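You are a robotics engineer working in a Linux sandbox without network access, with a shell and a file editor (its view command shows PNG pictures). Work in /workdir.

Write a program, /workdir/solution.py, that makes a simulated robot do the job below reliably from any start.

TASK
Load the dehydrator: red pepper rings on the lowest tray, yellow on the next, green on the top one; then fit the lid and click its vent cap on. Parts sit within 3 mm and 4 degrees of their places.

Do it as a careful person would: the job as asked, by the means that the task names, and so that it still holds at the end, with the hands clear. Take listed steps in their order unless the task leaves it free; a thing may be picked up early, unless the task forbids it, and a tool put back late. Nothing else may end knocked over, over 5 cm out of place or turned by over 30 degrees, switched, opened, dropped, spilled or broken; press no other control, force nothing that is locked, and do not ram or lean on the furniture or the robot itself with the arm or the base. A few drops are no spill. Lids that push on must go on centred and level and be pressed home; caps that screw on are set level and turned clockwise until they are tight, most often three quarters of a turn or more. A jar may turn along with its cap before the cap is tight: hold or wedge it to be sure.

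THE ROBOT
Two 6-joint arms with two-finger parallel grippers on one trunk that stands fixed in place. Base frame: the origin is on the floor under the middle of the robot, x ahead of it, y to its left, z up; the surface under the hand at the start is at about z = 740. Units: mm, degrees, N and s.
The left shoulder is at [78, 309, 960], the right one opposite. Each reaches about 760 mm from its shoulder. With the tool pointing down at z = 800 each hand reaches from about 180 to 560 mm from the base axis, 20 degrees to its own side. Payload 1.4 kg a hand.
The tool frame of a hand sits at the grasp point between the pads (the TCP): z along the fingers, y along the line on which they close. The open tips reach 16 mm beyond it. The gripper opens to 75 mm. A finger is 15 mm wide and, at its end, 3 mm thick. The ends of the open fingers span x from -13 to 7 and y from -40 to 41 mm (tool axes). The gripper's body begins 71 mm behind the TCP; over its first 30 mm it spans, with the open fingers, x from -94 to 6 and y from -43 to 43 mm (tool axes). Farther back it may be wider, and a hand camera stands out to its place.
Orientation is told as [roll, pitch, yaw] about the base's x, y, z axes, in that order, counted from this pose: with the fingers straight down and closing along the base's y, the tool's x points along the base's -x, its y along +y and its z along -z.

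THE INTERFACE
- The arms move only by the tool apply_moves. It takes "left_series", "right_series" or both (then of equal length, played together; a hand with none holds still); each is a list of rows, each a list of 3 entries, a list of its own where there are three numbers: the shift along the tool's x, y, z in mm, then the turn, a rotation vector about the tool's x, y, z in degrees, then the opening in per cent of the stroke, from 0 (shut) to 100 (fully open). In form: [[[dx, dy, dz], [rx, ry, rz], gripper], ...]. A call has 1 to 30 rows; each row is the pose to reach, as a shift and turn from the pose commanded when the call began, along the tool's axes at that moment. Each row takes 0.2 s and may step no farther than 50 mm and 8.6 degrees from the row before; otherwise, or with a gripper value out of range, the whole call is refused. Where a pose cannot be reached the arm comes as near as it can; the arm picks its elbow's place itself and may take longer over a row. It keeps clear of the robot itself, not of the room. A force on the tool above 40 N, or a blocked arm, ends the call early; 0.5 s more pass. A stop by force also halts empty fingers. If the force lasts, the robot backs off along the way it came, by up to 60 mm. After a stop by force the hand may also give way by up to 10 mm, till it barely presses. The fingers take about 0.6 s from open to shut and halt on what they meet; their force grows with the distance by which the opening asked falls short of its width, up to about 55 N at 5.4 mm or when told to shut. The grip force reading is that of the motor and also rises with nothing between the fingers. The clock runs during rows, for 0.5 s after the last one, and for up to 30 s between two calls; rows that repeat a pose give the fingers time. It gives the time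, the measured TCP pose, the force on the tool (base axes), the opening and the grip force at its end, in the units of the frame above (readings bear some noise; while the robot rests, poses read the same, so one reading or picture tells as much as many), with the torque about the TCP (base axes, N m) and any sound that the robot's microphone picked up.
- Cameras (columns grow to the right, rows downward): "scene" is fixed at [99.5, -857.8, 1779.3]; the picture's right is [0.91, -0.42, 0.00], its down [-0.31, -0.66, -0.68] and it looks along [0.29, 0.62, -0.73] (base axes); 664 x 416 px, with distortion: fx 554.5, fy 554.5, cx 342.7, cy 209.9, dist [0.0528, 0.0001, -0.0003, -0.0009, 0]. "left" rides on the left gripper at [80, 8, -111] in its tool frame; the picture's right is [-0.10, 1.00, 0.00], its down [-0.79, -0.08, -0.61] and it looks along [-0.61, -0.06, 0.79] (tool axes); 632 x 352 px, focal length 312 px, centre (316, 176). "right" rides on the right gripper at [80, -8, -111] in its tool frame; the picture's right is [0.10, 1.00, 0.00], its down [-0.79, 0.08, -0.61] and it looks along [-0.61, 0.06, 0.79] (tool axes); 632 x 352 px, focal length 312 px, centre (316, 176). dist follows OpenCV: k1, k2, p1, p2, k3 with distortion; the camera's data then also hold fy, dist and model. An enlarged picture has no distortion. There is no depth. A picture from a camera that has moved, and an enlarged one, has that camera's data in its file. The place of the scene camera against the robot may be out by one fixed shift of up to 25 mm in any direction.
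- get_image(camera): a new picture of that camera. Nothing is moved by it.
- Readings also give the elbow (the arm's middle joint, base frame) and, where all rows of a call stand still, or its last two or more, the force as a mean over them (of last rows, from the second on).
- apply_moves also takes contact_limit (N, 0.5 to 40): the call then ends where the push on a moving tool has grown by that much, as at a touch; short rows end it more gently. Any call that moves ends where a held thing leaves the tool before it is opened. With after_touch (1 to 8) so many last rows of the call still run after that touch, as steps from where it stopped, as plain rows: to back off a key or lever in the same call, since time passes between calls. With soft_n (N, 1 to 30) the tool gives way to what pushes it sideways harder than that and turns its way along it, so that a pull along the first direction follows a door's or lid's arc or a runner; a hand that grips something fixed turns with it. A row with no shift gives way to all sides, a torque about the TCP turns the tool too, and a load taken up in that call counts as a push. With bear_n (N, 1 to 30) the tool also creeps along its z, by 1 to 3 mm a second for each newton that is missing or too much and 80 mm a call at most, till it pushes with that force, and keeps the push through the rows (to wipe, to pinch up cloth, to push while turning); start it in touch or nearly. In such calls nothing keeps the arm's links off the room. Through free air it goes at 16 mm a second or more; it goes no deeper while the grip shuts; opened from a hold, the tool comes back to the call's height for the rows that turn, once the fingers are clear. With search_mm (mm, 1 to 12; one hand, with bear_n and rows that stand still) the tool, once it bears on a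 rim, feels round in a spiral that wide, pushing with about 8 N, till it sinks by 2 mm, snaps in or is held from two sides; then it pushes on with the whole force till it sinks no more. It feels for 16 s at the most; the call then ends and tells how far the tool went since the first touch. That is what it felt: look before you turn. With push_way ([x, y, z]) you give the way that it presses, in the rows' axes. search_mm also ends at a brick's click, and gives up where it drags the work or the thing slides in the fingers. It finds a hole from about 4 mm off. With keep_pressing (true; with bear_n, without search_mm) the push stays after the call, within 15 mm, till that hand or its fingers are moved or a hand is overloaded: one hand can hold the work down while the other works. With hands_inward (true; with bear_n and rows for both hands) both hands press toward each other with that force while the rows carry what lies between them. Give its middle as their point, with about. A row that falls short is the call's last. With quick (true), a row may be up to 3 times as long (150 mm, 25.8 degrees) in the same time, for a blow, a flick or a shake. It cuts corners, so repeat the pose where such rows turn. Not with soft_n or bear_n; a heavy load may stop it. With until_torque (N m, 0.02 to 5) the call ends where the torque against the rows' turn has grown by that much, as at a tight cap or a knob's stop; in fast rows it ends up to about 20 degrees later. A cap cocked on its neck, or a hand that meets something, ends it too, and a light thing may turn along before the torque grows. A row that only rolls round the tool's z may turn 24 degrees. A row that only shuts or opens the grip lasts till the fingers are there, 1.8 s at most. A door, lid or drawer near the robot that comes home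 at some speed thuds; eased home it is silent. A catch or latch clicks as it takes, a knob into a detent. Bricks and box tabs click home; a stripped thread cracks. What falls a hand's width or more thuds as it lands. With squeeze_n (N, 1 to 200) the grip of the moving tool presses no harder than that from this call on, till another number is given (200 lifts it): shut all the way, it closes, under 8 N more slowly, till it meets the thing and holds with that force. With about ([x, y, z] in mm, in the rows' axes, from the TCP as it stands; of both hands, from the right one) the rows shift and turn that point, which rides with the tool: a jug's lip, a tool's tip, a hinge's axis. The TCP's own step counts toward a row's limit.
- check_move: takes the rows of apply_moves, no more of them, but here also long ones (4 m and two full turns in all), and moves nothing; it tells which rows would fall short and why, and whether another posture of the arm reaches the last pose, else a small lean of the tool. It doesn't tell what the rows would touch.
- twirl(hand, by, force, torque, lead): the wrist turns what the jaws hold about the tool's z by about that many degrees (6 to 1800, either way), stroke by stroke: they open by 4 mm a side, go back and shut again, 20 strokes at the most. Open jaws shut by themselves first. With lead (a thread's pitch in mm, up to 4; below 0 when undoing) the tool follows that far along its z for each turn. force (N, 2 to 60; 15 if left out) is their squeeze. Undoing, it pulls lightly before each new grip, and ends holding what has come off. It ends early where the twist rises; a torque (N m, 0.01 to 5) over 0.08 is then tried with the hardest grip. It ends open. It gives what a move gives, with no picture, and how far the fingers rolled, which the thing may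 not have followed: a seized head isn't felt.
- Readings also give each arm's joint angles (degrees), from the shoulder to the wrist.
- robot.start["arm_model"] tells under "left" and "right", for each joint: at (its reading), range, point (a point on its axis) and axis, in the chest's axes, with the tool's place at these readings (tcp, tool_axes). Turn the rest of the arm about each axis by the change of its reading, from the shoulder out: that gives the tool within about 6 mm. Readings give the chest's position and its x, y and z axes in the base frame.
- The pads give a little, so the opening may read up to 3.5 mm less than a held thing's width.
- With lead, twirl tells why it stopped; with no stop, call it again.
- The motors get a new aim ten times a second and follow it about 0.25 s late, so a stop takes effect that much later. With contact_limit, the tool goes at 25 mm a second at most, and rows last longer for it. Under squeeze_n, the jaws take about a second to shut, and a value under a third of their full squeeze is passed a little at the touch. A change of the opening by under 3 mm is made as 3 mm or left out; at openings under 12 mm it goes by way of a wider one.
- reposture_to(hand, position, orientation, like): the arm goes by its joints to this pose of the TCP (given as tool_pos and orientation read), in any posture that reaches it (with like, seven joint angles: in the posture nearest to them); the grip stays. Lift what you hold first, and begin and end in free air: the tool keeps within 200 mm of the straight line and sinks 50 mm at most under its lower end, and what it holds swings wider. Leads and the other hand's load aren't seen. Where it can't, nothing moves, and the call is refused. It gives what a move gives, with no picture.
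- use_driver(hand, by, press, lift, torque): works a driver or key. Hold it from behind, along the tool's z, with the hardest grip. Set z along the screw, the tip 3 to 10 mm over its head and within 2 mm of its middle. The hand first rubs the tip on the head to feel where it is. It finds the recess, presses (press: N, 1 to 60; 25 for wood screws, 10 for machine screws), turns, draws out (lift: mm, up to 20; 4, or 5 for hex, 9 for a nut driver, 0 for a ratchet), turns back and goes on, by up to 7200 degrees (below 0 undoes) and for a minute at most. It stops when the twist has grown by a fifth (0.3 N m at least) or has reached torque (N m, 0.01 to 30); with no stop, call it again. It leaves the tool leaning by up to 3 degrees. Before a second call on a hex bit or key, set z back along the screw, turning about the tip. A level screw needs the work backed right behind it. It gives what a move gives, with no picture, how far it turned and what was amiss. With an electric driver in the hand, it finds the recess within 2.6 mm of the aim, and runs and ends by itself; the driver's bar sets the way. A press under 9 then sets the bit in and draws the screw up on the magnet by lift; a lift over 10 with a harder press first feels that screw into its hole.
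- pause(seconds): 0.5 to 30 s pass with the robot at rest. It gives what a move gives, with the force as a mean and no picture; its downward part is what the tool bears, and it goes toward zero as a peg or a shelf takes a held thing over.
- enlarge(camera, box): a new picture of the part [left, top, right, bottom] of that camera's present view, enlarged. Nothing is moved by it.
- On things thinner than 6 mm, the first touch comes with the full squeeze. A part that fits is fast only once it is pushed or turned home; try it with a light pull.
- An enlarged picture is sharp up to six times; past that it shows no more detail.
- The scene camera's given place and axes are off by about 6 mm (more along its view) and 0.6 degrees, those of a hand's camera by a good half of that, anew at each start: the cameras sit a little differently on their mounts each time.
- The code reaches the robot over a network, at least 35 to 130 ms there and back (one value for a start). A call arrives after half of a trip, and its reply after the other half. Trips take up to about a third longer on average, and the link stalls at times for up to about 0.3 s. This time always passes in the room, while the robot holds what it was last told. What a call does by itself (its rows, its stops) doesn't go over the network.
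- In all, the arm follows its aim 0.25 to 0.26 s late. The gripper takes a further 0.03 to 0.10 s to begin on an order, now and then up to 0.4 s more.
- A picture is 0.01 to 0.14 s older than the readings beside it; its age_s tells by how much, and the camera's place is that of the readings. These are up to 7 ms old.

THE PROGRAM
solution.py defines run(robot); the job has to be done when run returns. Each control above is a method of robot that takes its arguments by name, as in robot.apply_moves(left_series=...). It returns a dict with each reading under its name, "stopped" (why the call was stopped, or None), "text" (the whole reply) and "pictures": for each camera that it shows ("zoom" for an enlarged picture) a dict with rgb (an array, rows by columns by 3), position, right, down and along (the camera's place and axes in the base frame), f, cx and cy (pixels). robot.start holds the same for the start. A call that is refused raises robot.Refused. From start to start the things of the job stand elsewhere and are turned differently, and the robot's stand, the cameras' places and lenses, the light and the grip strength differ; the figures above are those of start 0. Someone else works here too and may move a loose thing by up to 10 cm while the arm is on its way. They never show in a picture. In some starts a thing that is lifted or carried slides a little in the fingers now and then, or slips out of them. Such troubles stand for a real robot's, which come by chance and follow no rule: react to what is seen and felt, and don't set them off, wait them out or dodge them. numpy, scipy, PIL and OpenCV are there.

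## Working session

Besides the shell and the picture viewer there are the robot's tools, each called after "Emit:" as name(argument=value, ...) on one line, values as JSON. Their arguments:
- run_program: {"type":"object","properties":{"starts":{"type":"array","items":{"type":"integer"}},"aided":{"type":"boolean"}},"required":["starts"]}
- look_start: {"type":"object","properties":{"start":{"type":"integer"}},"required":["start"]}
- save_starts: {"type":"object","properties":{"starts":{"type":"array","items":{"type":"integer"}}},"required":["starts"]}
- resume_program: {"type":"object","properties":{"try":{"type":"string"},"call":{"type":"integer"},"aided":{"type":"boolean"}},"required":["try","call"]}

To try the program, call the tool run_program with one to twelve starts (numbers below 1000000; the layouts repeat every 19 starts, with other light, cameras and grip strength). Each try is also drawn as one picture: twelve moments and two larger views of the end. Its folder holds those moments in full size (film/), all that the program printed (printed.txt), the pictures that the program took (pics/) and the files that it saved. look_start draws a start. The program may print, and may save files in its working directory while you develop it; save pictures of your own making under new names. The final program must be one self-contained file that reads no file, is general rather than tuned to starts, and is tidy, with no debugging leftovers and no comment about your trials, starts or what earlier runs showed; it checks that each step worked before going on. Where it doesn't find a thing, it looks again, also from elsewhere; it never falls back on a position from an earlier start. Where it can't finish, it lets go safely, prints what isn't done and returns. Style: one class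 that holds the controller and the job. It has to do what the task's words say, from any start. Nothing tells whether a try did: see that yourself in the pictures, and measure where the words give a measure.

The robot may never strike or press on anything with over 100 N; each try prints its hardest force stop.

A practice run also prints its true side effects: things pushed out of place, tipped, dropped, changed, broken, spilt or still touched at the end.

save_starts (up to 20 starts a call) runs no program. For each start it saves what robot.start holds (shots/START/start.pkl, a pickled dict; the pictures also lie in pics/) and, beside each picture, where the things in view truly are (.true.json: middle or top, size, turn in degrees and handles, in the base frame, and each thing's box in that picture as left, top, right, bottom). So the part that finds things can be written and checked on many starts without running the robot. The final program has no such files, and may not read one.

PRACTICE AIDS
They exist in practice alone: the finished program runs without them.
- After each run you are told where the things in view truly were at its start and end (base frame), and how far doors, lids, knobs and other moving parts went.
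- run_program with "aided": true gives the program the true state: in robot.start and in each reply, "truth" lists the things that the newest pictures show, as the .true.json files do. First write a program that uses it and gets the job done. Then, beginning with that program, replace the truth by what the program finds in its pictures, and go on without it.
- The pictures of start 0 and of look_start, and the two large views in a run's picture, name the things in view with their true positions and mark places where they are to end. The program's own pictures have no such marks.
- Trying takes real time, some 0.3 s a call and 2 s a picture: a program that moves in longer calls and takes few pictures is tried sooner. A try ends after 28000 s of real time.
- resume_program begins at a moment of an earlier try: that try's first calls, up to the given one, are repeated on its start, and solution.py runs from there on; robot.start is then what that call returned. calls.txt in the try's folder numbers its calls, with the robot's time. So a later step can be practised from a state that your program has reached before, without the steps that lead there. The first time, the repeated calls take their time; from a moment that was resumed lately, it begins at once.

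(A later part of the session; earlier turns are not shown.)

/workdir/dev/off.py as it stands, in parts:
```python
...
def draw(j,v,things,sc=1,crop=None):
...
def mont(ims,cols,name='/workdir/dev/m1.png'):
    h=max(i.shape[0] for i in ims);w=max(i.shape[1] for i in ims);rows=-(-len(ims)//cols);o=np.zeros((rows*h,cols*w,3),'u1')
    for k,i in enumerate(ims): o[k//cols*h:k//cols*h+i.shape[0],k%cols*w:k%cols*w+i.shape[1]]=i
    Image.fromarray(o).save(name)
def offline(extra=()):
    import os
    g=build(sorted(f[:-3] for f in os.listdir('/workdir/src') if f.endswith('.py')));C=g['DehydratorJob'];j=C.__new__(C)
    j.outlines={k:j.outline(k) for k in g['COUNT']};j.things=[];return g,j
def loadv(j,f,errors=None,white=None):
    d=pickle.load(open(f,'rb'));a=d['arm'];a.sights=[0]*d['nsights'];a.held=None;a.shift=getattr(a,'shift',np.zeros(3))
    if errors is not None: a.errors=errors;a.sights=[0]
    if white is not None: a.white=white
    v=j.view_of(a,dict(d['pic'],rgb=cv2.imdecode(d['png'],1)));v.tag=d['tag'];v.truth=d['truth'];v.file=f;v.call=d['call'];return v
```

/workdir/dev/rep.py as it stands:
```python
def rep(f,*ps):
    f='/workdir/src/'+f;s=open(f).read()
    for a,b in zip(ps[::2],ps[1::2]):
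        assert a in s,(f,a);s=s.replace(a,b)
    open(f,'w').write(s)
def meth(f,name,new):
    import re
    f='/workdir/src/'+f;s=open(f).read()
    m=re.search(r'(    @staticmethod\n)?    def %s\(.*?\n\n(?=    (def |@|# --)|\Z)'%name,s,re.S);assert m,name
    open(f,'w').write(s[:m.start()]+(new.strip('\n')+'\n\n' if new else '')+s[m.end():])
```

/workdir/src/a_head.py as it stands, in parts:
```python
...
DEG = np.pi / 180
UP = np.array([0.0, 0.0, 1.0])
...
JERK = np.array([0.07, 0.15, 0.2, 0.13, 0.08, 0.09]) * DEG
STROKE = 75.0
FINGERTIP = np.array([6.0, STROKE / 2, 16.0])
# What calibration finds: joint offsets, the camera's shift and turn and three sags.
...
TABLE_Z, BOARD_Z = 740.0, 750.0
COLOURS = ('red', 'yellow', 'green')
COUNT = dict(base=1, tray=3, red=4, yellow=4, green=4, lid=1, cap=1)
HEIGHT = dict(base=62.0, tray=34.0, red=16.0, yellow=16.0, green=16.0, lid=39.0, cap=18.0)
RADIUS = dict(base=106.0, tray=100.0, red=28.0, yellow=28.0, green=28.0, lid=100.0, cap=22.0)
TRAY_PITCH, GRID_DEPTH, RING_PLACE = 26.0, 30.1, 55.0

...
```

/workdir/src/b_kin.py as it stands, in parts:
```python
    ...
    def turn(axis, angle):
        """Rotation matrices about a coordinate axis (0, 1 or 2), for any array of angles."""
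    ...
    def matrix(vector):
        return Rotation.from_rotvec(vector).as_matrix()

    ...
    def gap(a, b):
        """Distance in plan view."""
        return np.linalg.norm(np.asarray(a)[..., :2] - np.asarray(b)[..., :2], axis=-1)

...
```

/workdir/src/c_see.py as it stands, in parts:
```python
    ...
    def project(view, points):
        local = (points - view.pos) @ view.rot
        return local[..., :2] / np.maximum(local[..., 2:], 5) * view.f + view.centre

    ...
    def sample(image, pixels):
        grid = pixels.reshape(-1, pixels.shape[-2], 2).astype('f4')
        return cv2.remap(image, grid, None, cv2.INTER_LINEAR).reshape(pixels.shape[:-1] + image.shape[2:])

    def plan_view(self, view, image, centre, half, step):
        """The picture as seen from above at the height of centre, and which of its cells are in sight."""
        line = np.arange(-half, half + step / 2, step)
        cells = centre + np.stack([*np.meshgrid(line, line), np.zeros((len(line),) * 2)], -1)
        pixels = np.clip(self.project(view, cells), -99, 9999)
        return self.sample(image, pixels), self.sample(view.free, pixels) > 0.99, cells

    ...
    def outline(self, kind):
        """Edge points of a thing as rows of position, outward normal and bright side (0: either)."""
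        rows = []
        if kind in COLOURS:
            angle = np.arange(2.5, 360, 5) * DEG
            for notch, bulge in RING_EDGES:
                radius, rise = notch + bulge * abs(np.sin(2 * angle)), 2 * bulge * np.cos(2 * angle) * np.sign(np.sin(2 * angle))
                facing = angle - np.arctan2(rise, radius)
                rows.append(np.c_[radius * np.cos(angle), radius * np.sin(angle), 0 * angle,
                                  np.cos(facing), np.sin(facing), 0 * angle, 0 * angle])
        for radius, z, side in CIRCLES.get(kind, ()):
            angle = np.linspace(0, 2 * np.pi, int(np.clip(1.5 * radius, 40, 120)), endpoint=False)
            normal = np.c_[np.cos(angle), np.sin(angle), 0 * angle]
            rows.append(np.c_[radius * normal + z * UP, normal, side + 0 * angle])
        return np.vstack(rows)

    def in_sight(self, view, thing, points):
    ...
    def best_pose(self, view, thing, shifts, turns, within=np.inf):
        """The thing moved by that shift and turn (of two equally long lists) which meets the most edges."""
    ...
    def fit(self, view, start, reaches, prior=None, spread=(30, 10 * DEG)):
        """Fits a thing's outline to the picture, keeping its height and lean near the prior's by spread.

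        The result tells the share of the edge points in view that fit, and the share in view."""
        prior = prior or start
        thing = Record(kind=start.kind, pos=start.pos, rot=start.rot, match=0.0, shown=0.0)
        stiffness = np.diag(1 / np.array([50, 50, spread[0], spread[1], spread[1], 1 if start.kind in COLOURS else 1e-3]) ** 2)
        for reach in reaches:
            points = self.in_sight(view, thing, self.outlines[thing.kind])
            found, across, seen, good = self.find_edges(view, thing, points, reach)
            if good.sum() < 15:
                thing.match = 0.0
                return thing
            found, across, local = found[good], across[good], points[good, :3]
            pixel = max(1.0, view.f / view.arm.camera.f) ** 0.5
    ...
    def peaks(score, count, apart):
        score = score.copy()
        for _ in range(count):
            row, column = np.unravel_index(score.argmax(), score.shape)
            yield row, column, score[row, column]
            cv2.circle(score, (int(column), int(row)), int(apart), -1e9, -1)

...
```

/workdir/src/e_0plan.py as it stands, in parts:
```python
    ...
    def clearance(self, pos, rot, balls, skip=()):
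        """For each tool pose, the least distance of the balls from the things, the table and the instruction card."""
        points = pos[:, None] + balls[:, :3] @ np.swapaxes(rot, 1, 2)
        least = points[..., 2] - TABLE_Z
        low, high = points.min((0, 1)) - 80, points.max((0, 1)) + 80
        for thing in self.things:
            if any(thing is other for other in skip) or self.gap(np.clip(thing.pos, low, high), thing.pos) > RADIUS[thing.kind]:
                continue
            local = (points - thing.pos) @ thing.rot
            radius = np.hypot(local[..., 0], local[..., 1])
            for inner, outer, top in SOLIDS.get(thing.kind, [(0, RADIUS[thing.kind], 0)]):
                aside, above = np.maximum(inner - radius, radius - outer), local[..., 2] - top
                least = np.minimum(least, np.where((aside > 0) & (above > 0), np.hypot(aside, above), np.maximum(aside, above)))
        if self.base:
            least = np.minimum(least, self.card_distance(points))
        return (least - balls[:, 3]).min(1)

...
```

View /workdir/dev/m1.png

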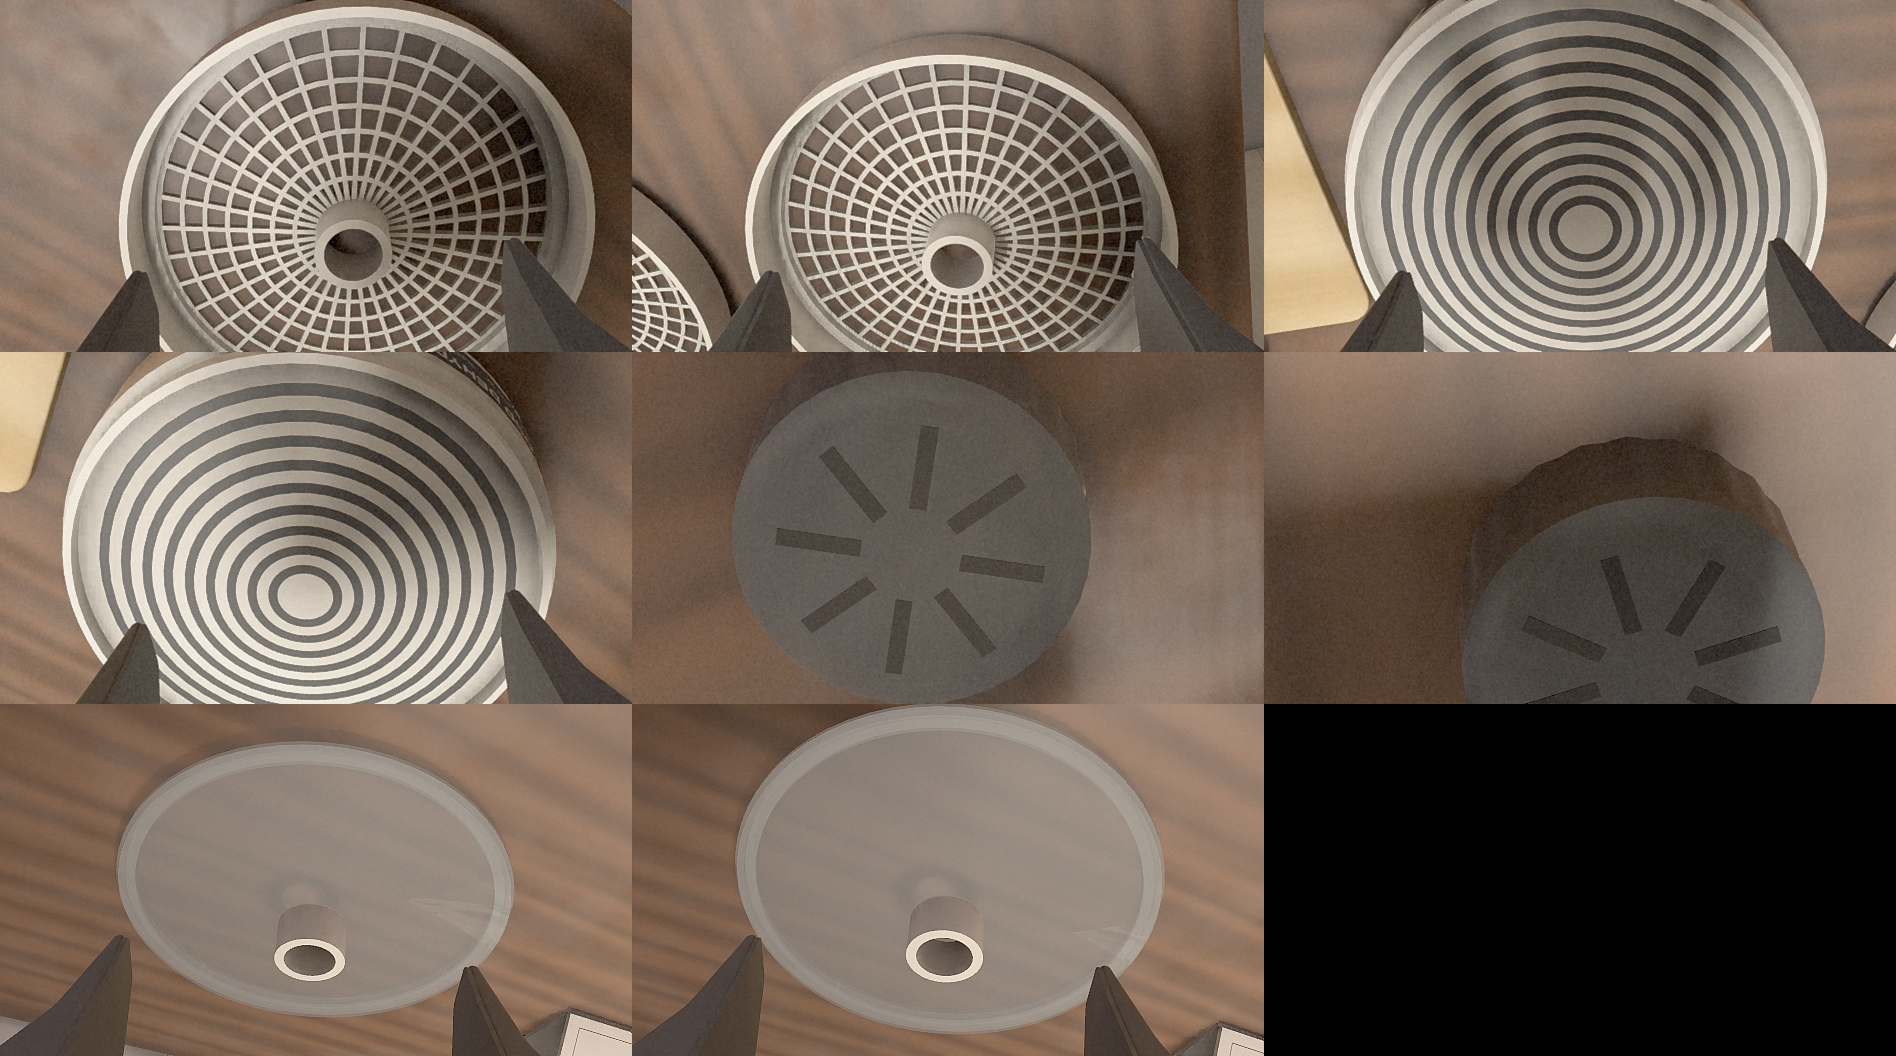

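```bash
cd /workdir/dev && python3 - <<'E'
from rep import *
rep('e_0plan.py',"        least = points[..., 2] - TABLE_Z\n","        least = np.minimum(points[..., 2] - TABLE_Z, np.maximum(points[..., 0] - PLATFORM_X, points[..., 2] - PLATFORM_Z))\n",
"from the things, the table and the instruction card","from the table, the robot's platform and the things")
rep('a_head.py',"STROKE = 75.0\n","PLATFORM_X, PLATFORM_Z = 165.0, 850.0\nSTROKE = 75.0\n")
rep('c_see.py',"""        return np.vstack(rows)
""","""        if kind == 'cap':
            slot = np.array([(x, y, 0, 0, y, 0, 0) for x in (7.5, 11, 14.5) for y in (-1, 1)], float)
            rows += [np.c_[slot[:, :3] @ rot, slot[:, 3:6] @ rot, slot[:, 6]] for rot in self.turn(2, np.arange(8) * 45 * DEG)]
        return np.vstack(rows)
""","1 if start.kind in COLOURS else 1e-3","1 if start.kind in COLOURS + ('cap',) else 1e-3")
rep('a_head.py',"TRAY_PITCH,","SYMMETRY = dict(base=90 * DEG, tray=10 * DEG, red=90 * DEG, yellow=90 * DEG, green=90 * DEG, lid=10 * DEG, cap=45 * DEG)\nTRAY_PITCH,")
E
cat > ../src/c_see2.py <<'E'

    # ---------------------------------------------------------------- finding things

    def locate(self, view, thing, reach, spread=(30, 10 * DEG), turns=(0.0,)):
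        """Fits the thing within reach (mm) of where it is thought to be, trying the given turns about its axis."""
        step = max(1.0, 0.9 * np.linalg.norm(thing.pos - view.pos) / view.arm.camera.f)
        line = np.arange(-(reach // step), reach // step + 1) * step
        grid = np.array([cell for cell in itertools.product(line, line, turns) if np.hypot(*cell[:2]) <= reach + step / 2])
        guess = self.best_pose(view, thing, grid * (1, 1, 0), np.outer(grid[:, 2], thing.rot[:, 2]))
        return self.fit(view, guess, (2.5, 1.5, 1.2, 1), thing, spread)

    def spots(self, view, image, centre, half, inside, outside, least):
        """Places where the image is higher between the radii inside than it is in the bands outside."""
        step = inside[1] / 14
        plan, seen, cells = self.plan_view(view, image, centre, half + outside[-1][1], step)
        line = np.arange(-int(outside[-1][1] / step), int(outside[-1][1] / step) + 1) * step
        radius, means = np.hypot(*np.meshgrid(line, line)), []
        for bands in ([inside], outside):
            kernel = sum((radius >= inner) & (radius <= outer) for inner, outer in bands).astype('f4')
            total, share = (cv2.filter2D(values, -1, kernel / kernel.sum()) for values in (plan * seen, seen.astype('f4')))
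            means.append(np.where(share > 0.55, total / (share + 0.1) + 0.1 * plan[seen].mean(), np.nan))
        score = np.nan_to_num(means[0] - means[1]) * (self.gap(cells, centre) < half)
        return [cells[row, column] for row, column, value in self.peaks(score, 14, 1.3 * inside[1] / step) if value > least]

    def along_sight(self, view, point, height):
        return point + (point - view.pos) * (height - point[2]) / (point[2] - view.pos[2])

    def ring_colour(self, view, ring):
        outer, inner = self.outlines[ring.kind][:144, :3].reshape(2, -1, 3)
        pixels = self.project(view, ring.pos + (outer + inner) / 2 @ ring.rot.T)
        colours = self.sample(view.rgb, pixels)[self.sample(view.free, pixels) > 0.99] + 2
        return COLOURS[np.searchsorted((0.5, 1.0), np.median((colours[:, 1] - colours[:, 2] / 2) / (colours[:, 0] - colours[:, 2] / 2)))]

    def find_ring(self, view, middle):
        """The ring whose wall is seen about that point; it may lean on the board's edge or on something else."""
        found, turns = [], np.arange(-45, 45, 10) * DEG
        for lean in [0 * UP] + list(self.turn(2, np.arange(6) * 60 * DEG)[:, 0] * 17 * DEG):
            rot = self.matrix(lean)
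            found.append(self.locate(view, Record(kind='red', pos=middle + 8 * rot[:, 2], rot=rot), 6, (12, 8 * DEG), turns))
            if found[0].match > GOOD_MATCH + 0.15:
                break
        return max(found, key=lambda ring: ring.match - 0.2 * self.lean(ring.rot))

    def discover(self, view, centre, half, kinds):
        """All things of these kinds that the picture shows about centre, on a floor at about its height."""
        found, floor = [], centre[2]
        light = np.log(view.rgb + 8)
        vivid, pale = light.max(2) - light.min(2), light[..., 2] - light[..., 0]
        if set(kinds) & set(COLOURS):
            for middle in self.spots(view, vivid, centre + 8 * UP, half, (18, 28), [(0, 9), (35, 42)], 0.12):
                found.append(self.find_ring(view, middle))
                found[-1].kind = self.ring_colour(view, found[-1])
        if 'cap' in kinds:
            for middle in self.spots(view, pale, centre + 9 * UP, half, (0, 20), [(30, 38)], 0.15):
                cap = Record(kind='cap', pos=middle + 9 * UP, rot=np.eye(3))
                found.append(self.locate(view, cap, 7, (8, 3 * DEG), np.arange(0, 45, 7.5) * DEG))
        if 'lid' in kinds or 'tray' in kinds:
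            for middle in self.spots(view, pale, centre + 10 * UP, half, (0, 95), [(110, 130)], 0.08):
                for kind in {'lid', 'tray'} & set(kinds):
                    top = np.r_[middle[:2], floor + HEIGHT[kind]]
                    found.append(self.locate(view, Record(kind=kind, pos=top, rot=np.eye(3)), 26, (10, 3 * DEG)))
        return [thing for thing in found if thing.kind in kinds and thing.match > 0.1 and thing.shown > 0.3]
E
python3 - <<'E'
from rep import *
rep('a_head.py',"TRAY_PITCH,","GOOD_MATCH = 0.55\nTRAY_PITCH,")
E
cat > q5.py <<'E'
from off import *
g,j=offline();globals().update(g);ims=[]
def kind(t):
    n=t['name'];return [k for k in COUNT if k in n.split()[-1] or (k in COLOURS and n.startswith(k))][:1]
for d in sys.argv[1:]:
    for f in sorted(glob.glob(f'../runs/{d}/v*.pkl')):
        v=loadv(j,f)
        if 'survey' not in v.tag: continue
        c=np.r_[[float(x) for x in v.tag.split()[1:]],743];t0=time.time();F=j.discover(v,c,260,list(COUNT));o=[]
        for b in F:
            T=[t for t in v.truth if kind(t)==[b.kind]];t=min(T,key=lambda t:j.gap(t['centre'],b.pos),default=None)
            e=None if t is None else b.pos-t['centre']-HEIGHT[b.kind]/2*UP
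            ok=e is not None and np.hypot(*e[:2])<30
            o.append('%s%s %.2f/%.1f'%('' if ok else 'XX',b.kind[0],b.match,b.shown)+(' z%+.0f l%.0f/%d'%(e[2],j.lean(b.rot)/DEG,t['tilt']) if ok else ''))
        print(v.tag[7:],'%.1fs'%(time.time()-t0),' | '.join(o));ims.append(draw(j,v,F))
mont(ims[:12],3)
E
python3 q5.py 012_start0 012_start8 012_start9
```

```text
660 -280 1.2s XXy 0.42/1.0 | XXy 0.40/0.8 | XXc 0.33/0.8 | XXc 0.29/0.9 | XXc 0.19/1.0 | XXc 0.39/1.0 | XXc 0.39/1.0 | XXc 0.34/1.0 | XXc 0.38/1.0 | XXc 0.38/1.0 | XXc 0.32/0.9 | XXc 0.30/1.0 | XXc 0.30/1.0 | XXt 0.11/0.8 | XXl 0.80/0.9
480 -280 3.3s y 0.73/0.5 z+10 l3/0 | y 0.90/1.0 z-2 l2/0 | r 0.75/0.8 z-8 l19/0 | r 0.82/1.0 z-7 l3/0 | g 0.74/1.0 z-8 l2/0 | g 0.81/1.0 z-7 l2/0 | XXy 0.52/0.6 | XXy 0.41/1.0 | XXy 0.42/1.0 | XXy 0.27/1.0 | XXy 0.38/0.9 | XXy 0.47/1.0 | XXy 0.39/0.5 | XXy 0.23/1.0 | XXc 0.30/1.0 | XXc 0.38/1.0 | XXc 0.36/1.0 | XXc 0.31/0.7 | XXc 0.19/1.0 | XXc 0.43/1.0 | XXc 0.27/1.0 | XXc 0.32/1.0 | XXc 0.35/1.0 | XXc 0.38/1.0 | XXc 0.18/1.0 | XXc 0.20/1.0 | XXc 0.38/0.8 | XXc 0.36/0.6 | XXt 0.12/0.9 | XXl 0.77/0.9 | XXl 0.12/0.7 | XXl 0.25/0.8
300 -280 2.9s y 0.78/1.0 z-4 l2/0 | y 0.78/0.5 z+8 l2/0 | r 0.73/1.0 z-8 l18/0 | r 0.76/1.0 z-4 l3/0 | r 0.78/1.0 z-7 l2/0 | y 0.63/0.4 z+3 l4/0 | g 0.60/0.5 z-3 l16/0 | g 0.87/1.0 z-5 l3/0 | XXy 0.48/1.0 | XXy 0.48/0.6 | XXy 0.41/1.0 | XXy 0.35/0.8 | XXy 0.41/0.7 | XXy 0.42/0.9 | XXc 0.32/0.9 | XXc 0.55/1.0 | XXc 0.27/1.0 | XXc 0.28/1.0 | XXc 0.47/1.0 | XXc 0.16/0.8 | XXc 0.34/1.0 | XXc 0.33/0.9 | XXc 0.39/1.0 | XXc 0.43/1.0 | XXc 0.33/1.0 | XXc 0.26/0.7 | XXc 0.41/1.0 | XXc 0.26/1.0 | XXl 0.13/0.9 | XXl 0.14/0.7 | XXl 0.10/0.7 | XXl 0.19/0.8 | XXl 0.13/0.8 | XXt 0.11/0.8 | XXl 0.16/0.9
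660 0 2.6s g 0.55/1.0 z-5 l1/0 | XXy 0.43/0.6 | XXy 0.41/1.0 | XXy 0.38/1.0 | XXy 0.47/0.7 | XXy 0.58/0.4 | XXy 0.49/0.7 | XXy 0.54/0.8 | XXy 0.43/0.8 | XXy 0.41/1.0 | XXc 0.41/1.0 | XXc 0.35/1.0 | XXc 0.25/1.0 | XXc 0.36/1.0 | XXc 0.33/1.0 | XXc 0.36/1.0 | XXc 0.27/1.0 | XXc 0.49/0.4 | XXc 0.36/1.0 | XXc 0.25/1.0 | XXc 0.14/1.0 | XXt 0.13/0.8 | XXl 0.85/0.8 | XXt 0.21/1.0 | XXl 0.48/0.8 | XXt 0.17/0.8 | XXl 0.23/0.8 | XXt 0.15/0.9 | XXl 0.17/0.8
480 0 3.0s y 0.62/1.0 z+2 l19/0 | r 0.89/0.5 z+2 l8/0 | g 0.56/1.0 z-4 l16/0 | g 0.80/1.0 z-2 l2/0 | XXy 0.52/1.0 | g 1.00/0.6 z-5 l8/0 | XXy 0.29/0.8 | XXy 0.23/1.0 | XXy 0.45/1.0 | XXy 0.38/1.0 | XXy 0.35/0.8 | XXy 0.46/0.8 | XXy 0.51/0.8 | XXy 0.28/1.0 | XXc 0.78/1.0 | XXc 0.48/1.0 | XXc 0.50/1.0 | XXc 0.40/1.0 | XXc 0.35/1.0 | XXc 0.14/1.0 | XXc 0.33/1.0 | XXc 0.32/1.0 | XXc 0.19/1.0 | XXc 0.20/1.0 | XXc 0.36/0.8 | XXc 0.24/0.9 | XXc 0.18/1.0 | XXc 0.40/0.9 | XXt 0.25/0.5 | XXl 0.34/0.6 | XXt 0.16/1.0 | XXl 0.19/0.8 | XXt 0.20/0.7 | XXl 0.24/0.5 | XXt 0.17/0.5 | XXl 0.22/0.6 | XXl 0.14/1.0
300 0 2.9s r 0.81/1.0 z-3 l4/0 | g 0.81/1.0 z-5 l1/0 | r 0.84/1.0 z-7 l2/0 | g 0.87/0.7 z-3 l18/0 | r 0.61/0.5 z-4 l12/0 | XXy 0.31/1.0 | XXy 0.32/1.0 | XXy 0.34/0.8 | XXy 0.34/0.9 | XXy 0.32/1.0 | XXy 0.32/0.7 | XXc 0.20/1.0 | XXc 0.29/0.9 | XXc 0.48/1.0 | XXc 0.20/1.0 | XXc 0.31/1.0 | XXc 0.26/1.0 | XXc 0.27/1.0 | XXc 0.26/1.0 | XXc 0.31/0.7 | XXc 0.22/1.0 | XXt 0.23/1.0 | XXl 0.46/0.8 | XXl 0.19/0.5 | XXl 0.16/0.7 | XXt 0.18/0.6 | XXl 0.30/0.7
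660 300 2.5s y 0.95/1.0 z-2 l1/0 | g 0.99/1.0 z-6 l1/0 | y 0.34/1.0 z+10 l2/0 | XXy 0.51/0.7 | XXy 0.38/1.0 | XXy 0.39/1.0 | XXy 0.51/0.6 | XXy 0.42/1.0 | XXy 0.49/1.0 | XXc 0.27/0.8 | XXc 0.30/1.0 | XXc 0.31/1.0 | XXc 0.49/0.5 | XXc 0.31/1.0 | XXc 0.42/1.0 | XXc 0.28/1.0 | XXc 0.33/1.0 | XXc 0.35/1.0 | XXc 0.27/1.0 | XXc 0.40/1.0 | XXc 0.33/1.0 | XXc 0.42/1.0 | XXc 0.29/0.9 | XXt 0.20/0.7 | XXl 0.24/0.7 | t 0.37/0.7 z+3 l1/0 | XXl 0.25/0.8 | XXt 0.18/0.8 | XXl 0.36/0.8 | XXt 0.22/0.6 | XXl 0.40/0.8 | XXt 0.16/0.5 | XXl 0.31/0.8
480 300 1.3s XXy 0.97/0.5 | XXy 0.47/1.0 | XXy 0.44/0.7 | XXy 0.48/1.0 | XXy 0.42/1.0 | XXy 0.42/1.0 | XXc 0.31/0.8 | XXc 0.42/1.0 | XXc 0.44/1.0 | XXc 0.27/0.9 | XXc 0.40/1.0 | XXc 0.27/1.0 | XXc 0.28/1.0 | XXc 0.32/1.0 | XXc 0.38/1.0 | XXt 0.24/0.8 | XXl 0.49/0.9 | t 0.96/0.5 z-2 l0/0 | XXl 0.61/0.4
300 300 1.5s XXr 0.46/0.6 | r 0.60/1.0 z-11 l15/0 | XXy 0.39/1.0 | XXy 0.47/1.0 | XXy 0.39/1.0 | XXc 0.39/0.6 | XXc 0.74/1.0 | XXc 0.36/1.0 | XXc 0.32/1.0 | XXc 0.33/1.0 | XXc 0.42/0.9 | XXc 0.34/1.0 | XXc 0.26/1.0 | XXc 0.38/1.0 | XXc 0.34/1.0 | XXc 0.35/1.0 | XXt 0.28/0.6 | XXl 0.50/0.6 | t 0.97/0.8 z+1 l0/0 | XXl 0.54/0.7 | XXt 0.10/0.9 | XXl 0.19/0.8
660 620 0.9s XXy 0.65/1.0 | XXy 0.50/1.0 | XXc 0.30/0.8 | XXc 0.25/1.0 | XXc 0.25/1.0 | XXc 0.40/1.0 | XXc 0.45/1.0 | XXt 0.22/0.8 | XXl 0.50/0.7
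480 620 1.4s XXy 0.46/0.8 | XXy 0.51/0.5 | XXy 0.60/0.8 | XXy 0.32/0.8 | XXc 0.31/1.0 | XXc 0.33/0.8 | XXc 0.33/1.0 | XXc 0.36/1.0 | XXc 0.36/1.0 | XXc 0.51/0.9 | XXc 0.36/1.0 | XXc 0.41/1.0 | t 0.93/1.0 z-4 l1/0 | XXl 0.56/1.0 | t 0.96/0.8 z+1 l1/0 | XXl 0.70/0.8 | XXl 0.12/0.8
300 620 1.4s XXy 0.51/0.7 | XXy 0.53/1.0 | XXy 0.48/1.0 | XXc 0.38/0.9 | XXc 0.32/1.0 | XXc 0.38/1.0 | XXc 0.28/1.0 | XXc 0.19/1.0 | XXc 0.23/1.0 | XXc 0.20/1.0 | XXc 0.20/1.0 | XXc 0.45/1.0 | t 0.95/0.9 z+1 l1/0 | XXl 0.51/0.8 | XXl 0.12/0.7 | t 0.37/0.5 z+5 l1/0 | XXl 0.56/0.6
660 -280 1.5s r 0.92/0.5 z+9 l4/0 | XXy 0.36/0.8 | XXy 0.35/1.0 | XXy 0.33/0.9 | XXc 0.19/0.9 | XXc 0.23/1.0 | XXc 0.14/0.8 | XXc 0.25/0.9 | XXc 0.24/1.0 | XXc 0.30/1.0 | XXc 0.20/0.8 | XXc 0.12/1.0 | XXc 0.21/1.0 | XXc 0.35/1.0 | XXc 0.22/1.0 | XXt 0.18/0.8 | XXl 0.85/0.9 | XXl 0.11/0.6
480 -280 3.1s y 0.83/1.0 z-1 l1/0 | r 0.89/1.0 z-9 l3/0 | r 0.87/1.0 z-3 l3/0 | r 0.87/0.6 z-5 l1/0 | y 0.90/1.0 z-7 l1/0 | XXy 0.51/1.0 | XXy 0.44/0.7 | XXy 0.44/0.7 | XXy 0.47/1.0 | XXy 0.41/1.0 | XXy 0.44/1.0 | XXy 0.44/1.0 | XXy 0.39/0.9 | XXy 0.37/0.7 | XXc 0.38/0.8 | XXc 0.41/0.8 | XXc 0.17/0.9 | XXc 0.34/0.8 | XXc 0.17/1.0 | XXc 0.26/1.0 | XXc 0.20/1.0 | XXc 0.40/1.0 | XXc 0.35/0.8 | XXc 0.26/0.9 | XXc 0.32/1.0 | XXc 0.44/1.0 | XXc 0.47/0.8 | XXc 0.36/0.8 | XXl 0.19/0.7 | XXt 0.12/0.5 | XXl 0.15/0.6 | XXt 0.12/0.7 | XXl 0.29/0.8 | XXt 0.11/0.6 | XXl 0.13/0.7 | XXl 0.10/0.5
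300 -280 3.1s y 0.84/1.0 z+1 l0/0 | y 0.85/0.5 z-3 l2/0 | y 0.87/1.0 z-8 l3/0 | r 0.64/1.0 z-7 l2/0 | XXy 0.48/0.7 | XXy 0.31/1.0 | XXy 0.47/1.0 | g 0.89/0.7 z-6 l4/0 | XXy 0.49/1.0 | XXy 0.38/1.0 | y 0.32/1.0 z+2 l14/0 | XXy 0.40/1.0 | XXy 0.24/1.0 | XXy 0.47/1.0 | XXc 0.43/0.8 | XXc 0.26/1.0 | XXc 0.39/1.0 | XXc 0.21/0.8 | XXc 0.39/1.0 | XXc 0.42/1.0 | XXc 0.36/1.0 | XXc 0.43/0.5 | XXc 0.14/1.0 | XXc 0.41/1.0 | XXc 0.26/1.0 | XXc 0.24/0.8 | XXc 0.43/1.0 | XXc 0.33/1.0 | XXt 0.12/0.8 | XXl 0.18/0.8 | XXl 0.15/0.9 | XXt 0.12/0.8 | XXl 0.26/0.8 | XXt 0.12/0.7 | XXl 0.27/0.6 | XXt 0.16/0.8 | XXl 0.32/0.7 | XXl 0.16/0.8
660 0 1.4s g 0.85/1.0 z-4 l0/0 | XXy 0.45/0.5 | XXy 0.65/0.7 | XXy 0.53/1.0 | XXy 0.40/1.0 | XXc 0.47/1.0 | XXc 0.34/1.0 | XXc 0.36/0.9 | XXc 0.39/1.0 | XXc 0.41/1.0 | XXc 0.32/1.0 | XXc 0.38/1.0 | XXc 0.48/1.0 | XXc 0.17/1.0 | XXc 0.30/1.0 | XXt 0.12/0.9 | XXl 0.83/0.9 | XXt 0.16/1.0 | XXl 0.23/0.9 | XXt 0.19/0.9 | XXl 0.27/1.0
480 0 2.7s y 0.87/1.0 z-9 l4/0 | r 0.93/0.9 z-2 l1/0 | r 0.85/1.0 z-6 l1/0 | r 0.87/0.7 z-9 l3/0 | g 0.58/1.0 z+2 l10/0 | g 0.80/1.0 z-6 l3/0 | g 0.97/1.0 z-5 l0/0 | XXy 0.43/0.6 | XXy 0.42/1.0 | XXy 0.46/0.8 | XXy 0.35/0.8 | XXy 0.40/1.0 | XXy 0.35/1.0 | XXy 0.36/1.0 | XXc 0.25/1.0 | XXc 0.38/0.8 | XXc 0.39/0.9 | XXc 0.17/1.0 | XXc 0.33/1.0 | XXc 0.14/1.0 | XXc 0.30/0.7 | XXc 0.30/1.0 | XXc 0.17/0.9 | XXc 0.32/1.0 | XXc 0.22/0.9 | XXc 0.31/0.9 | XXc 0.24/1.0 | XXt 0.18/0.6 | XXl 0.94/0.6 | XXt 0.14/0.7 | XXl 0.30/0.8 | XXt 0.12/0.9 | XXl 0.22/0.8 | XXt 0.14/0.8 | XXl 0.20/0.7
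300 0 2.7s y 0.78/1.0 z-9 l1/0 | y 0.75/1.0 z-5 l1/0 | r 0.93/1.0 z-6 l2/0 | r 0.83/1.0 z-4 l3/0 | r 0.85/1.0 z-6 l1/0 | y 0.90/1.0 z-10 l4/0 | XXy 0.37/0.5 | XXy 0.33/1.0 | XXy 0.43/1.0 | XXy 0.33/1.0 | XXy 0.47/0.5 | r 0.53/1.0 z-3 l13/0 | XXy 0.53/0.6 | XXy 0.40/1.0 | XXc 0.22/1.0 | XXc 0.20/1.0 | XXc 0.22/0.8 | XXc 0.34/0.6 | XXc 0.39/0.7 | XXc 0.33/1.0 | XXc 0.23/1.0 | XXc 0.27/1.0 | XXc 0.17/1.0 | XXc 0.18/0.9 | XXc 0.31/1.0 | XXc 0.28/1.0 | XXc 0.39/1.0 | XXc 0.31/0.8 | XXt 0.11/0.5 | XXl 0.21/0.5 | XXl 0.21/0.8 | XXt 0.14/0.8 | XXl 0.16/0.9 | XXt 0.13/0.6 | XXl 0.23/0.8
660 300 1.6s g 0.63/0.9 z+5 l10/0 | XXy 0.47/0.6 | XXy 0.43/1.0 | XXy 0.55/0.5 | XXy 0.42/1.0 | XXc 0.39/0.6 | XXc 0.38/0.7 | XXc 0.28/1.0 | XXc 0.31/0.9 | XXc 0.41/1.0 | XXc 0.28/1.0 | XXc 0.44/0.8 | XXc 0.35/1.0 | XXc 0.30/1.0 | XXc 0.33/1.0 | XXc 0.38/1.0 | XXt 0.17/0.8 | XXl 0.25/0.7 | XXt 0.16/0.5 | XXl 0.24/0.4 | XXt 0.12/0.6 | XXl 0.24/0.4 | XXt 0.16/1.0 | XXl 0.29/0.9
480 300 2.5s y 0.85/1.0 z-10 l1/0 | g 0.81/1.0 z-8 l2/0 | XXy 0.43/1.0 | XXy 0.49/0.9 | XXy 0.37/1.0 | XXy 0.52/0.6 | XXy 0.59/0.7 | XXy 0.46/0.7 | XXy 0.46/1.0 | XXy 0.45/1.0 | XXc 0.22/1.0 | XXc 0.27/1.0 | XXc 0.23/1.0 | XXc 0.25/1.0 | XXc 0.27/1.0 | XXc 0.31/1.0 | XXc 0.33/1.0 | XXc 0.31/1.0 | XXc 0.28/1.0 | XXc 0.45/1.0 | XXt 0.18/0.9 | XXl 0.44/0.9 | XXt 0.20/0.9 | XXl 0.22/0.7 | XXt 0.17/0.9 | XXl 0.22/0.9
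300 300 2.3s y 0.51/0.6 z-9 l21/0 | r 0.86/1.0 z-5 l1/0 | XXy 0.53/0.7 | XXy 0.41/1.0 | XXy 0.43/1.0 | XXr 0.58/0.7 | XXy 0.46/1.0 | XXy 0.55/1.0 | XXy 0.41/1.0 | XXc 0.51/0.8 | XXc 0.24/1.0 | XXc 0.35/0.9 | XXc 0.35/1.0 | XXc 0.50/0.7 | XXc 0.39/1.0 | XXc 0.65/1.0 | XXc 0.42/0.7 | XXc 0.36/1.0 | XXc 0.39/0.9 | XXc 0.44/1.0 | XXc 0.33/0.9 | XXc 0.48/1.0 | XXc 0.36/1.0 | t 0.80/0.8 z+1 l0/0 | XXl 0.44/0.8 | XXt 0.20/0.7 | XXl 0.24/0.7 | XXt 0.13/0.7 | XXl 0.16/0.8 | XXt 0.34/1.0 | XXl 0.43/1.0
660 620 2.6s XXy 0.50/1.0 | XXy 0.45/1.0 | XXy 0.49/0.9 | XXy 0.50/1.0 | XXy 0.50/0.8 | XXy 0.61/0.8 | XXy 0.56/0.7 | XXy 0.56/0.9 | XXy 0.61/0.8 | XXc 0.35/0.9 | XXc 0.35/1.0 | XXc 0.27/1.0 | XXc 0.34/0.9 | XXc 0.42/0.8 | XXc 0.33/1.0 | XXc 0.34/1.0 | XXc 0.28/1.0 | XXc 0.42/0.9 | XXc 0.40/1.0 | XXc 0.40/1.0 | XXc 0.49/1.0 | XXc 0.40/1.0 | XXc 0.36/1.0 | t 0.26/0.9 z+2 l1/0 | XXl 0.43/0.9 | XXt 0.17/1.0 | XXl 0.15/1.0
480 620 1.2s XXy 0.51/1.0 | XXy 0.49/1.0 | XXc 0.37/0.9 | XXc 0.38/0.9 | XXc 0.42/1.0 | XXc 0.35/1.0 | XXc 0.42/1.0 | XXc 0.50/1.0 | t 0.30/0.9 z+2 l0/0 | XXl 0.43/0.8 | t 0.83/0.9 z+3 l1/0 | XXl 0.48/0.9 | XXt 0.19/0.7 | XXl 0.24/0.7 | XXt 0.17/0.6 | XXl 0.33/0.6
300 620 1.0s XXy 0.46/0.9 | XXc 0.44/1.0 | XXc 0.47/1.0 | XXc 0.27/0.9 | XXc 0.32/1.0 | XXc 0.34/1.0 | XXc 0.41/1.0 | XXc 0.51/1.0 | t 0.93/0.9 z-0 l1/0 | XXl 0.65/0.9 | t 0.76/1.0 z+3 l1/0 | XXl 0.44/1.0 | XXt 0.10/0.8 | XXl 0.18/0.8 | XXt 0.11/0.7 | XXl 0.17/0.8
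660 -280 1.0s XXy 0.49/1.0 | XXc 0.30/1.0 | XXc 0.35/1.0 | XXc 0.34/1.0 | XXc 0.28/1.0 | XXc 0.22/1.0 | XXc 0.22/1.0 | XXc 0.19/1.0 | l 0.80/1.0 z-5 l0/0
480 -280 3.8s r 0.77/0.9 z-3 l4/0 | y 0.79/1.0 z-11 l1/0 | g 0.78/1.0 z-9 l3/0 | XXy 0.35/1.0 | XXy 0.31/1.0 | XXy 0.34/1.0 | XXy 0.38/0.6 | XXy 0.31/1.0 | XXy 0.36/0.7 | XXy 0.17/1.0 | XXy 0.31/1.0 | XXy 0.35/1.0 | XXc 0.19/0.9 | XXc 0.20/1.0 | XXc 0.25/0.9 | XXc 0.31/1.0 | XXc 0.18/0.9 | XXc 0.20/1.0 | XXc 0.26/1.0 | XXc 0.20/1.0 | XXc 0.40/0.9 | XXc 0.35/1.0 | XXc 0.22/1.0 | XXc 0.16/1.0 | XXc 0.38/1.0 | XXt 0.10/0.7 | XXl 0.74/0.8 | XXl 0.11/0.8 | XXl 0.17/0.8 | XXl 0.12/0.9
300 -280 3.5s r 0.71/0.9 z+7 l12/0 | r 0.76/1.0 z-5 l1/0 | y 0.85/1.0 z-6 l1/0 | y 0.83/1.0 z-5 l1/0 | r 0.83/0.8 z-8 l2/0 | y 0.53/0.5 z-4 l24/0 | g 0.62/1.0 z-2 l1/0 | g 0.53/1.0 z-12 l17/0 | XXy 0.44/0.6 | XXy 0.47/0.6 | XXy 0.42/0.6 | XXy 0.45/0.8 | XXy 0.26/1.0 | XXy 0.29/1.0 | XXc 0.30/1.0 | XXc 0.28/0.9 | XXc 0.29/0.9 | XXc 0.30/0.8 | XXc 0.18/1.0 | XXc 0.15/1.0 | XXc 0.22/0.9 | XXc 0.28/0.6 | XXc 0.26/1.0 | XXc 0.30/1.0 | XXc 0.19/1.0 | XXc 0.24/1.0 | XXc 0.17/1.0 | XXl 0.16/0.9 | XXt 0.13/0.7 | XXl 0.12/0.9 | XXl 0.28/0.8 | XXt 0.11/1.0 | XXl 0.17/0.9 | XXt 0.10/1.0 | XXl 0.18/0.9
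660 0 2.1s g 0.51/1.0 z-6 l0/0 | XXy 0.29/1.0 | XXy 0.26/1.0 | XXy 0.46/1.0 | XXc 0.27/1.0 | XXc 0.25/0.9 | XXc 0.38/1.0 | XXc 0.23/1.0 | XXc 0.40/1.0 | XXc 0.23/1.0 | XXc 0.41/1.0 | XXc 0.25/1.0 | XXt 0.14/0.6 | l 0.89/0.7 z-0 l1/0 | XXt 0.15/0.8 | XXl 0.24/0.9 | XXt 0.16/0.8 | XXl 0.35/0.8 | XXt 0.17/0.6 | XXl 0.31/0.7
480 0 3.4s y 0.95/0.8 z-8 l3/0 | r 0.90/1.0 z-9 l3/0 | g 0.60/1.0 z+2 l13/0 | g 0.92/0.9 z-4 l3/0 | XXy 0.24/1.0 | XXy 0.30/0.6 | XXy 0.26/1.0 | XXy 0.29/1.0 | XXy 0.31/1.0 | XXy 0.31/1.0 | XXy 0.39/1.0 | XXy 0.47/1.0 | XXy 0.38/0.9 | XXc 0.24/0.8 | XXc 0.74/1.0 | XXc 0.18/1.0 | XXc 0.17/1.0 | XXc 0.24/1.0 | XXc 0.47/0.9 | XXc 0.36/1.0 | XXc 0.38/1.0 | XXc 0.17/0.9 | XXc 0.27/1.0 | XXc 0.38/0.9 | XXc 0.43/0.9 | XXc 0.18/1.0 | XXc 0.28/1.0 | XXt 0.11/0.9 | l 0.79/0.9 z-2 l0/0 | XXt 0.19/0.6 | XXl 0.27/0.8 | XXt 0.14/0.5 | XXl 0.22/0.8 | XXt 0.17/0.7 | XXl 0.23/0.7 | XXt 0.10/1.0 | XXl 0.16/0.9
300 0 3.1s y 0.76/1.0 z-12 l4/0 | y 0.78/1.0 z-9 l3/0 | r 0.79/0.5 z-7 l6/0 | r 0.89/0.6 z-13 l6/0 | r 0.69/1.0 z-6 l6/0 | g 0.81/1.0 z-3 l2/0 | XXy 0.34/0.7 | XXy 0.37/1.0 | XXy 0.40/1.0 | XXy 0.33/1.0 | g 0.85/1.0 z-6 l2/0 | XXy 0.54/0.7 | XXy 0.33/1.0 | XXy 0.45/1.0 | XXc 0.25/0.9 | XXc 0.15/1.0 | XXc 0.76/0.5 | XXc 0.19/1.0 | XXc 0.22/1.0 | XXc 0.24/1.0 | XXc 0.28/0.9 | XXc 0.30/1.0 | XXc 0.28/1.0 | XXc 0.22/1.0 | XXc 0.30/0.6 | XXc 0.40/1.0 | XXc 0.26/1.0 | XXl 0.31/0.8 | XXt 0.24/1.0 | XXl 0.32/1.0
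660 300 2.3s g 0.84/1.0 z-6 l1/0 | XXy 0.44/1.0 | XXy 0.41/1.0 | XXy 0.35/1.0 | XXy 0.44/1.0 | XXc 0.28/0.9 | XXc 0.38/0.7 | XXc 0.37/0.9 | XXc 0.27/0.7 | XXc 0.31/1.0 | XXc 0.36/1.0 | XXc 0.35/0.9 | XXc 0.34/1.0 | XXc 0.18/1.0 | XXc 0.43/1.0 | XXc 0.38/1.0 | XXc 0.43/0.9 | XXt 0.16/1.0 | XXl 0.34/0.8 | XXt 0.14/0.9 | XXl 0.19/0.9 | XXt 0.15/0.7 | XXl 0.26/0.7 | XXt 0.16/0.7 | XXl 0.18/0.7 | XXt 0.19/0.6 | XXl 0.27/0.8
480 300 2.3s XXy 0.51/1.0 | XXy 0.45/1.0 | XXy 0.39/1.0 | XXy 0.54/0.9 | XXy 0.51/1.0 | XXy 0.37/1.0 | XXc 0.26/1.0 | XXc 0.44/0.7 | XXc 0.32/0.9 | XXc 0.32/0.7 | XXc 0.32/0.8 | XXc 0.27/0.9 | XXc 0.34/1.0 | XXc 0.33/1.0 | XXc 0.39/1.0 | XXc 0.40/1.0 | XXc 0.33/0.8 | XXc 0.32/1.0 | t 0.95/0.8 z-0 l0/0 | XXl 0.57/0.9 | XXt 0.16/0.9 | XXl 0.26/0.9 | XXt 0.15/1.0 | XXl 0.24/0.9 | XXt 0.17/0.9 | XXl 0.29/0.9
300 300 1.3s y 0.44/1.0 z-20 l10/0 | XXy 0.49/0.7 | XXc 0.42/1.0 | XXc 0.75/1.0 | XXc 0.39/1.0 | XXc 0.39/1.0 | XXc 0.32/1.0 | XXc 0.32/1.0 | XXc 0.39/1.0 | XXc 0.25/1.0 | XXc 0.44/1.0 | XXc 0.33/1.0 | t 0.96/0.9 z+1 l0/0 | XXl 0.77/0.8 | XXt 0.28/0.7 | XXl 0.58/0.7 | XXt 0.18/0.6 | XXl 0.32/0.5 | XXt 0.10/0.9 | XXl 0.18/0.8
660 620 1.8s XXy 0.51/1.0 | XXy 0.46/0.7 | XXy 0.62/1.0 | XXy 0.40/0.6 | XXc 0.42/0.6 | XXc 0.34/1.0 | XXc 0.38/0.6 | XXc 0.39/0.8 | XXc 0.39/0.9 | XXc 0.24/1.0 | XXc 0.42/1.0 | XXc 0.33/0.9 | XXc 0.28/1.0 | XXl 0.12/0.8 | XXl 0.14/0.3 | XXt 0.15/0.8 | XXl 0.16/0.8 | XXt 0.14/0.5 | XXl 0.21/0.7 | XXl 0.23/0.4
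480 620 0.9s XXy 0.48/1.0 | XXc 0.44/0.8 | XXc 0.47/0.9 | XXc 0.31/1.0 | XXc 0.35/0.8 | XXc 0.30/1.0 | t 0.94/0.8 z-1 l1/0 | XXl 0.60/0.8 | t 0.91/0.9 z+3 l1/0 | XXl 0.35/0.9 | XXt 0.11/0.5 | XXl 0.11/0.7
300 620 1.3s XXy 0.50/1.0 | XXy 0.48/1.0 | XXc 0.20/1.0 | XXc 0.23/1.0 | XXc 0.24/0.8 | XXc 0.34/1.0 | XXc 0.31/1.0 | XXc 0.49/1.0 | XXc 0.15/1.0 | XXc 0.40/1.0 | XXc 0.25/1.0 | XXc 0.19/1.0 | XXc 0.31/1.0 | t 0.89/1.0 z+3 l1/0 | XXl 0.64/0.9 | XXt 0.22/1.0 | XXl 0.29/0.9 | XXt 0.15/0.7 | XXl 0.26/0.7 | XXl 0.10/0.8
```

```bash
cd /workdir/dev && python3 - <<'E'
from rep import *
meth('c_see2.py','spots','''
    def spots(self, view, image, centre, half, inside, outside, least):
        """Places where the image is higher between the radii inside than in nearly all parts of the band outside."""
        step = inside[1] / 12
        plan, seen, cells = self.plan_view(view, image, centre, half + outside[1], step)
        line = np.arange(-int(outside[1] / step), int(outside[1] / step) + 1) * step
        ray = line[None] + 1j * line[:, None]

        def means(band):
            for sector in range(6):
                kernel = (abs(ray) >= band[0]) & (abs(ray) <= band[1]) & (np.angle(ray) // (60 * DEG) % 6 == sector)
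                total, share = (cv2.filter2D(part.astype('f4'), -1, kernel / kernel.sum()) for part in (plan * seen, seen))
                yield np.where(share > 0.3, total / np.maximum(share, 0.3), np.nan)

        within, around = np.sort(list(means(inside)), axis=0), -np.sort(-np.array(list(means(outside))), axis=0)
        score = np.nan_to_num(within[:4].mean(0) - around[1:4].mean(0)) * (self.gap(cells, centre) < half)
        return [(cells[row, column], value) for row, column, value in self.peaks(score, 14, 1.5 * inside[1] / step) if value > least]
''')
E
cat > q6.py <<'E'
from off import *
g,j=offline();globals().update(g);R={}
def kind(t):
    n=t['name'];return ([k for k in COUNT if k in n.split()[-1] or (k in COLOURS and n.startswith(k))]+[''])[0]
for d in sys.argv[1:]:
    V=[loadv(j,f) for f in sorted(glob.glob(f'../runs/{d}/v*.pkl'))];T=list({tuple(t['centre']):t for v in V for t in v.truth}.values());best={}
    for v in V:
        if 'survey' not in v.tag: continue
        c=np.r_[[float(x) for x in v.tag.split()[1:]],745];light=np.log(v.rgb+8);vivid,pale=light.max(2)-light.min(2),light[...,2]-light[...,0]
        for name,ks,S in(('ring',COLOURS,j.spots(v,vivid,c+8*UP,260,(18,28),(35,42),.05)),('cap',['cap'],j.spots(v,pale,c+5*UP,260,(0,20),(30,38),.05)),('big',['tray','lid','base'],j.spots(v,pale,c+10*UP,260,(60,95),(112,130),.05))):
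            for p,val in S:
                t=min([t for t in T if kind(t) in ks],key=lambda t:j.gap(t['centre'],p),default=None);e=j.gap(t['centre'],p) if t else 999
                R.setdefault((name,e<(60 if name=='big' else 25)),[]).append((val,e))
                if e<60 and val>best.get(tuple(t['centre']),(0,))[0]: best[tuple(t['centre'])]=(val,e,kind(t))
    print(d,' '.join('%s%.2f/%d'%(b[2][0],b[0],b[1]) for b in sorted(best.values(),key=lambda b:b[2])))
for k,r in R.items():
    r=np.array(r);print(k,len(r),np.percentile(r[:,0],[0,5,25,50,75,95,99,100]),np.percentile(r[:,1],[50,90,100]))
E
python3 q6.py 012_start0 012_start8 012_start9
```

```text
012_start0 b0.57/38 g0.35/10 g0.60/6 g0.20/5 g0.52/13 r0.77/10 r0.80/8 r0.67/5 r0.96/8 t0.42/34 t0.25/13 t0.25/28 y0.94/14 y1.08/7 y1.17/3 y1.07/24
012_start8 b0.43/45 g0.26/6 g0.55/13 g0.48/1 g0.31/37 r1.11/7 r0.91/4 r0.60/5 r0.89/5 t0.29/23 t0.44/41 t0.27/14 y1.17/7 y1.35/3 y0.90/6 y1.39/4
012_start9 b0.31/59 g0.38/11 g0.29/5 g0.40/3 g0.52/17 l0.47/13 r1.06/5 r0.73/6 r0.71/4 r0.81/15 t0.33/30 t0.30/19 t0.26/32 y1.17/10 y0.64/3 y0.63/3 y0.73/9
('ring', np.False_) 395 [0.05 0.06 0.08 0.12 0.19 0.36 0.45 0.7 ] [248.8  649.63 816.57]
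('cap', False) 504 [0.06 0.08 0.12 0.18 0.27 0.47 0.76 0.97] [999. 999. 999.]
('big', np.False_) 164 [0.05 0.07 0.11 0.16 0.24 0.42 0.48 0.48] [288.47 513.69 751.21]
('ring', np.True_) 91 [0.07 0.23 0.38 0.62 0.86 1.16 1.35 1.39] [ 7.33 18.16 24.12]
('big', np.True_) 38 [0.12 0.18 0.24 0.27 0.33 0.46 0.53 0.57] [26.81 46.13 59.78]
```

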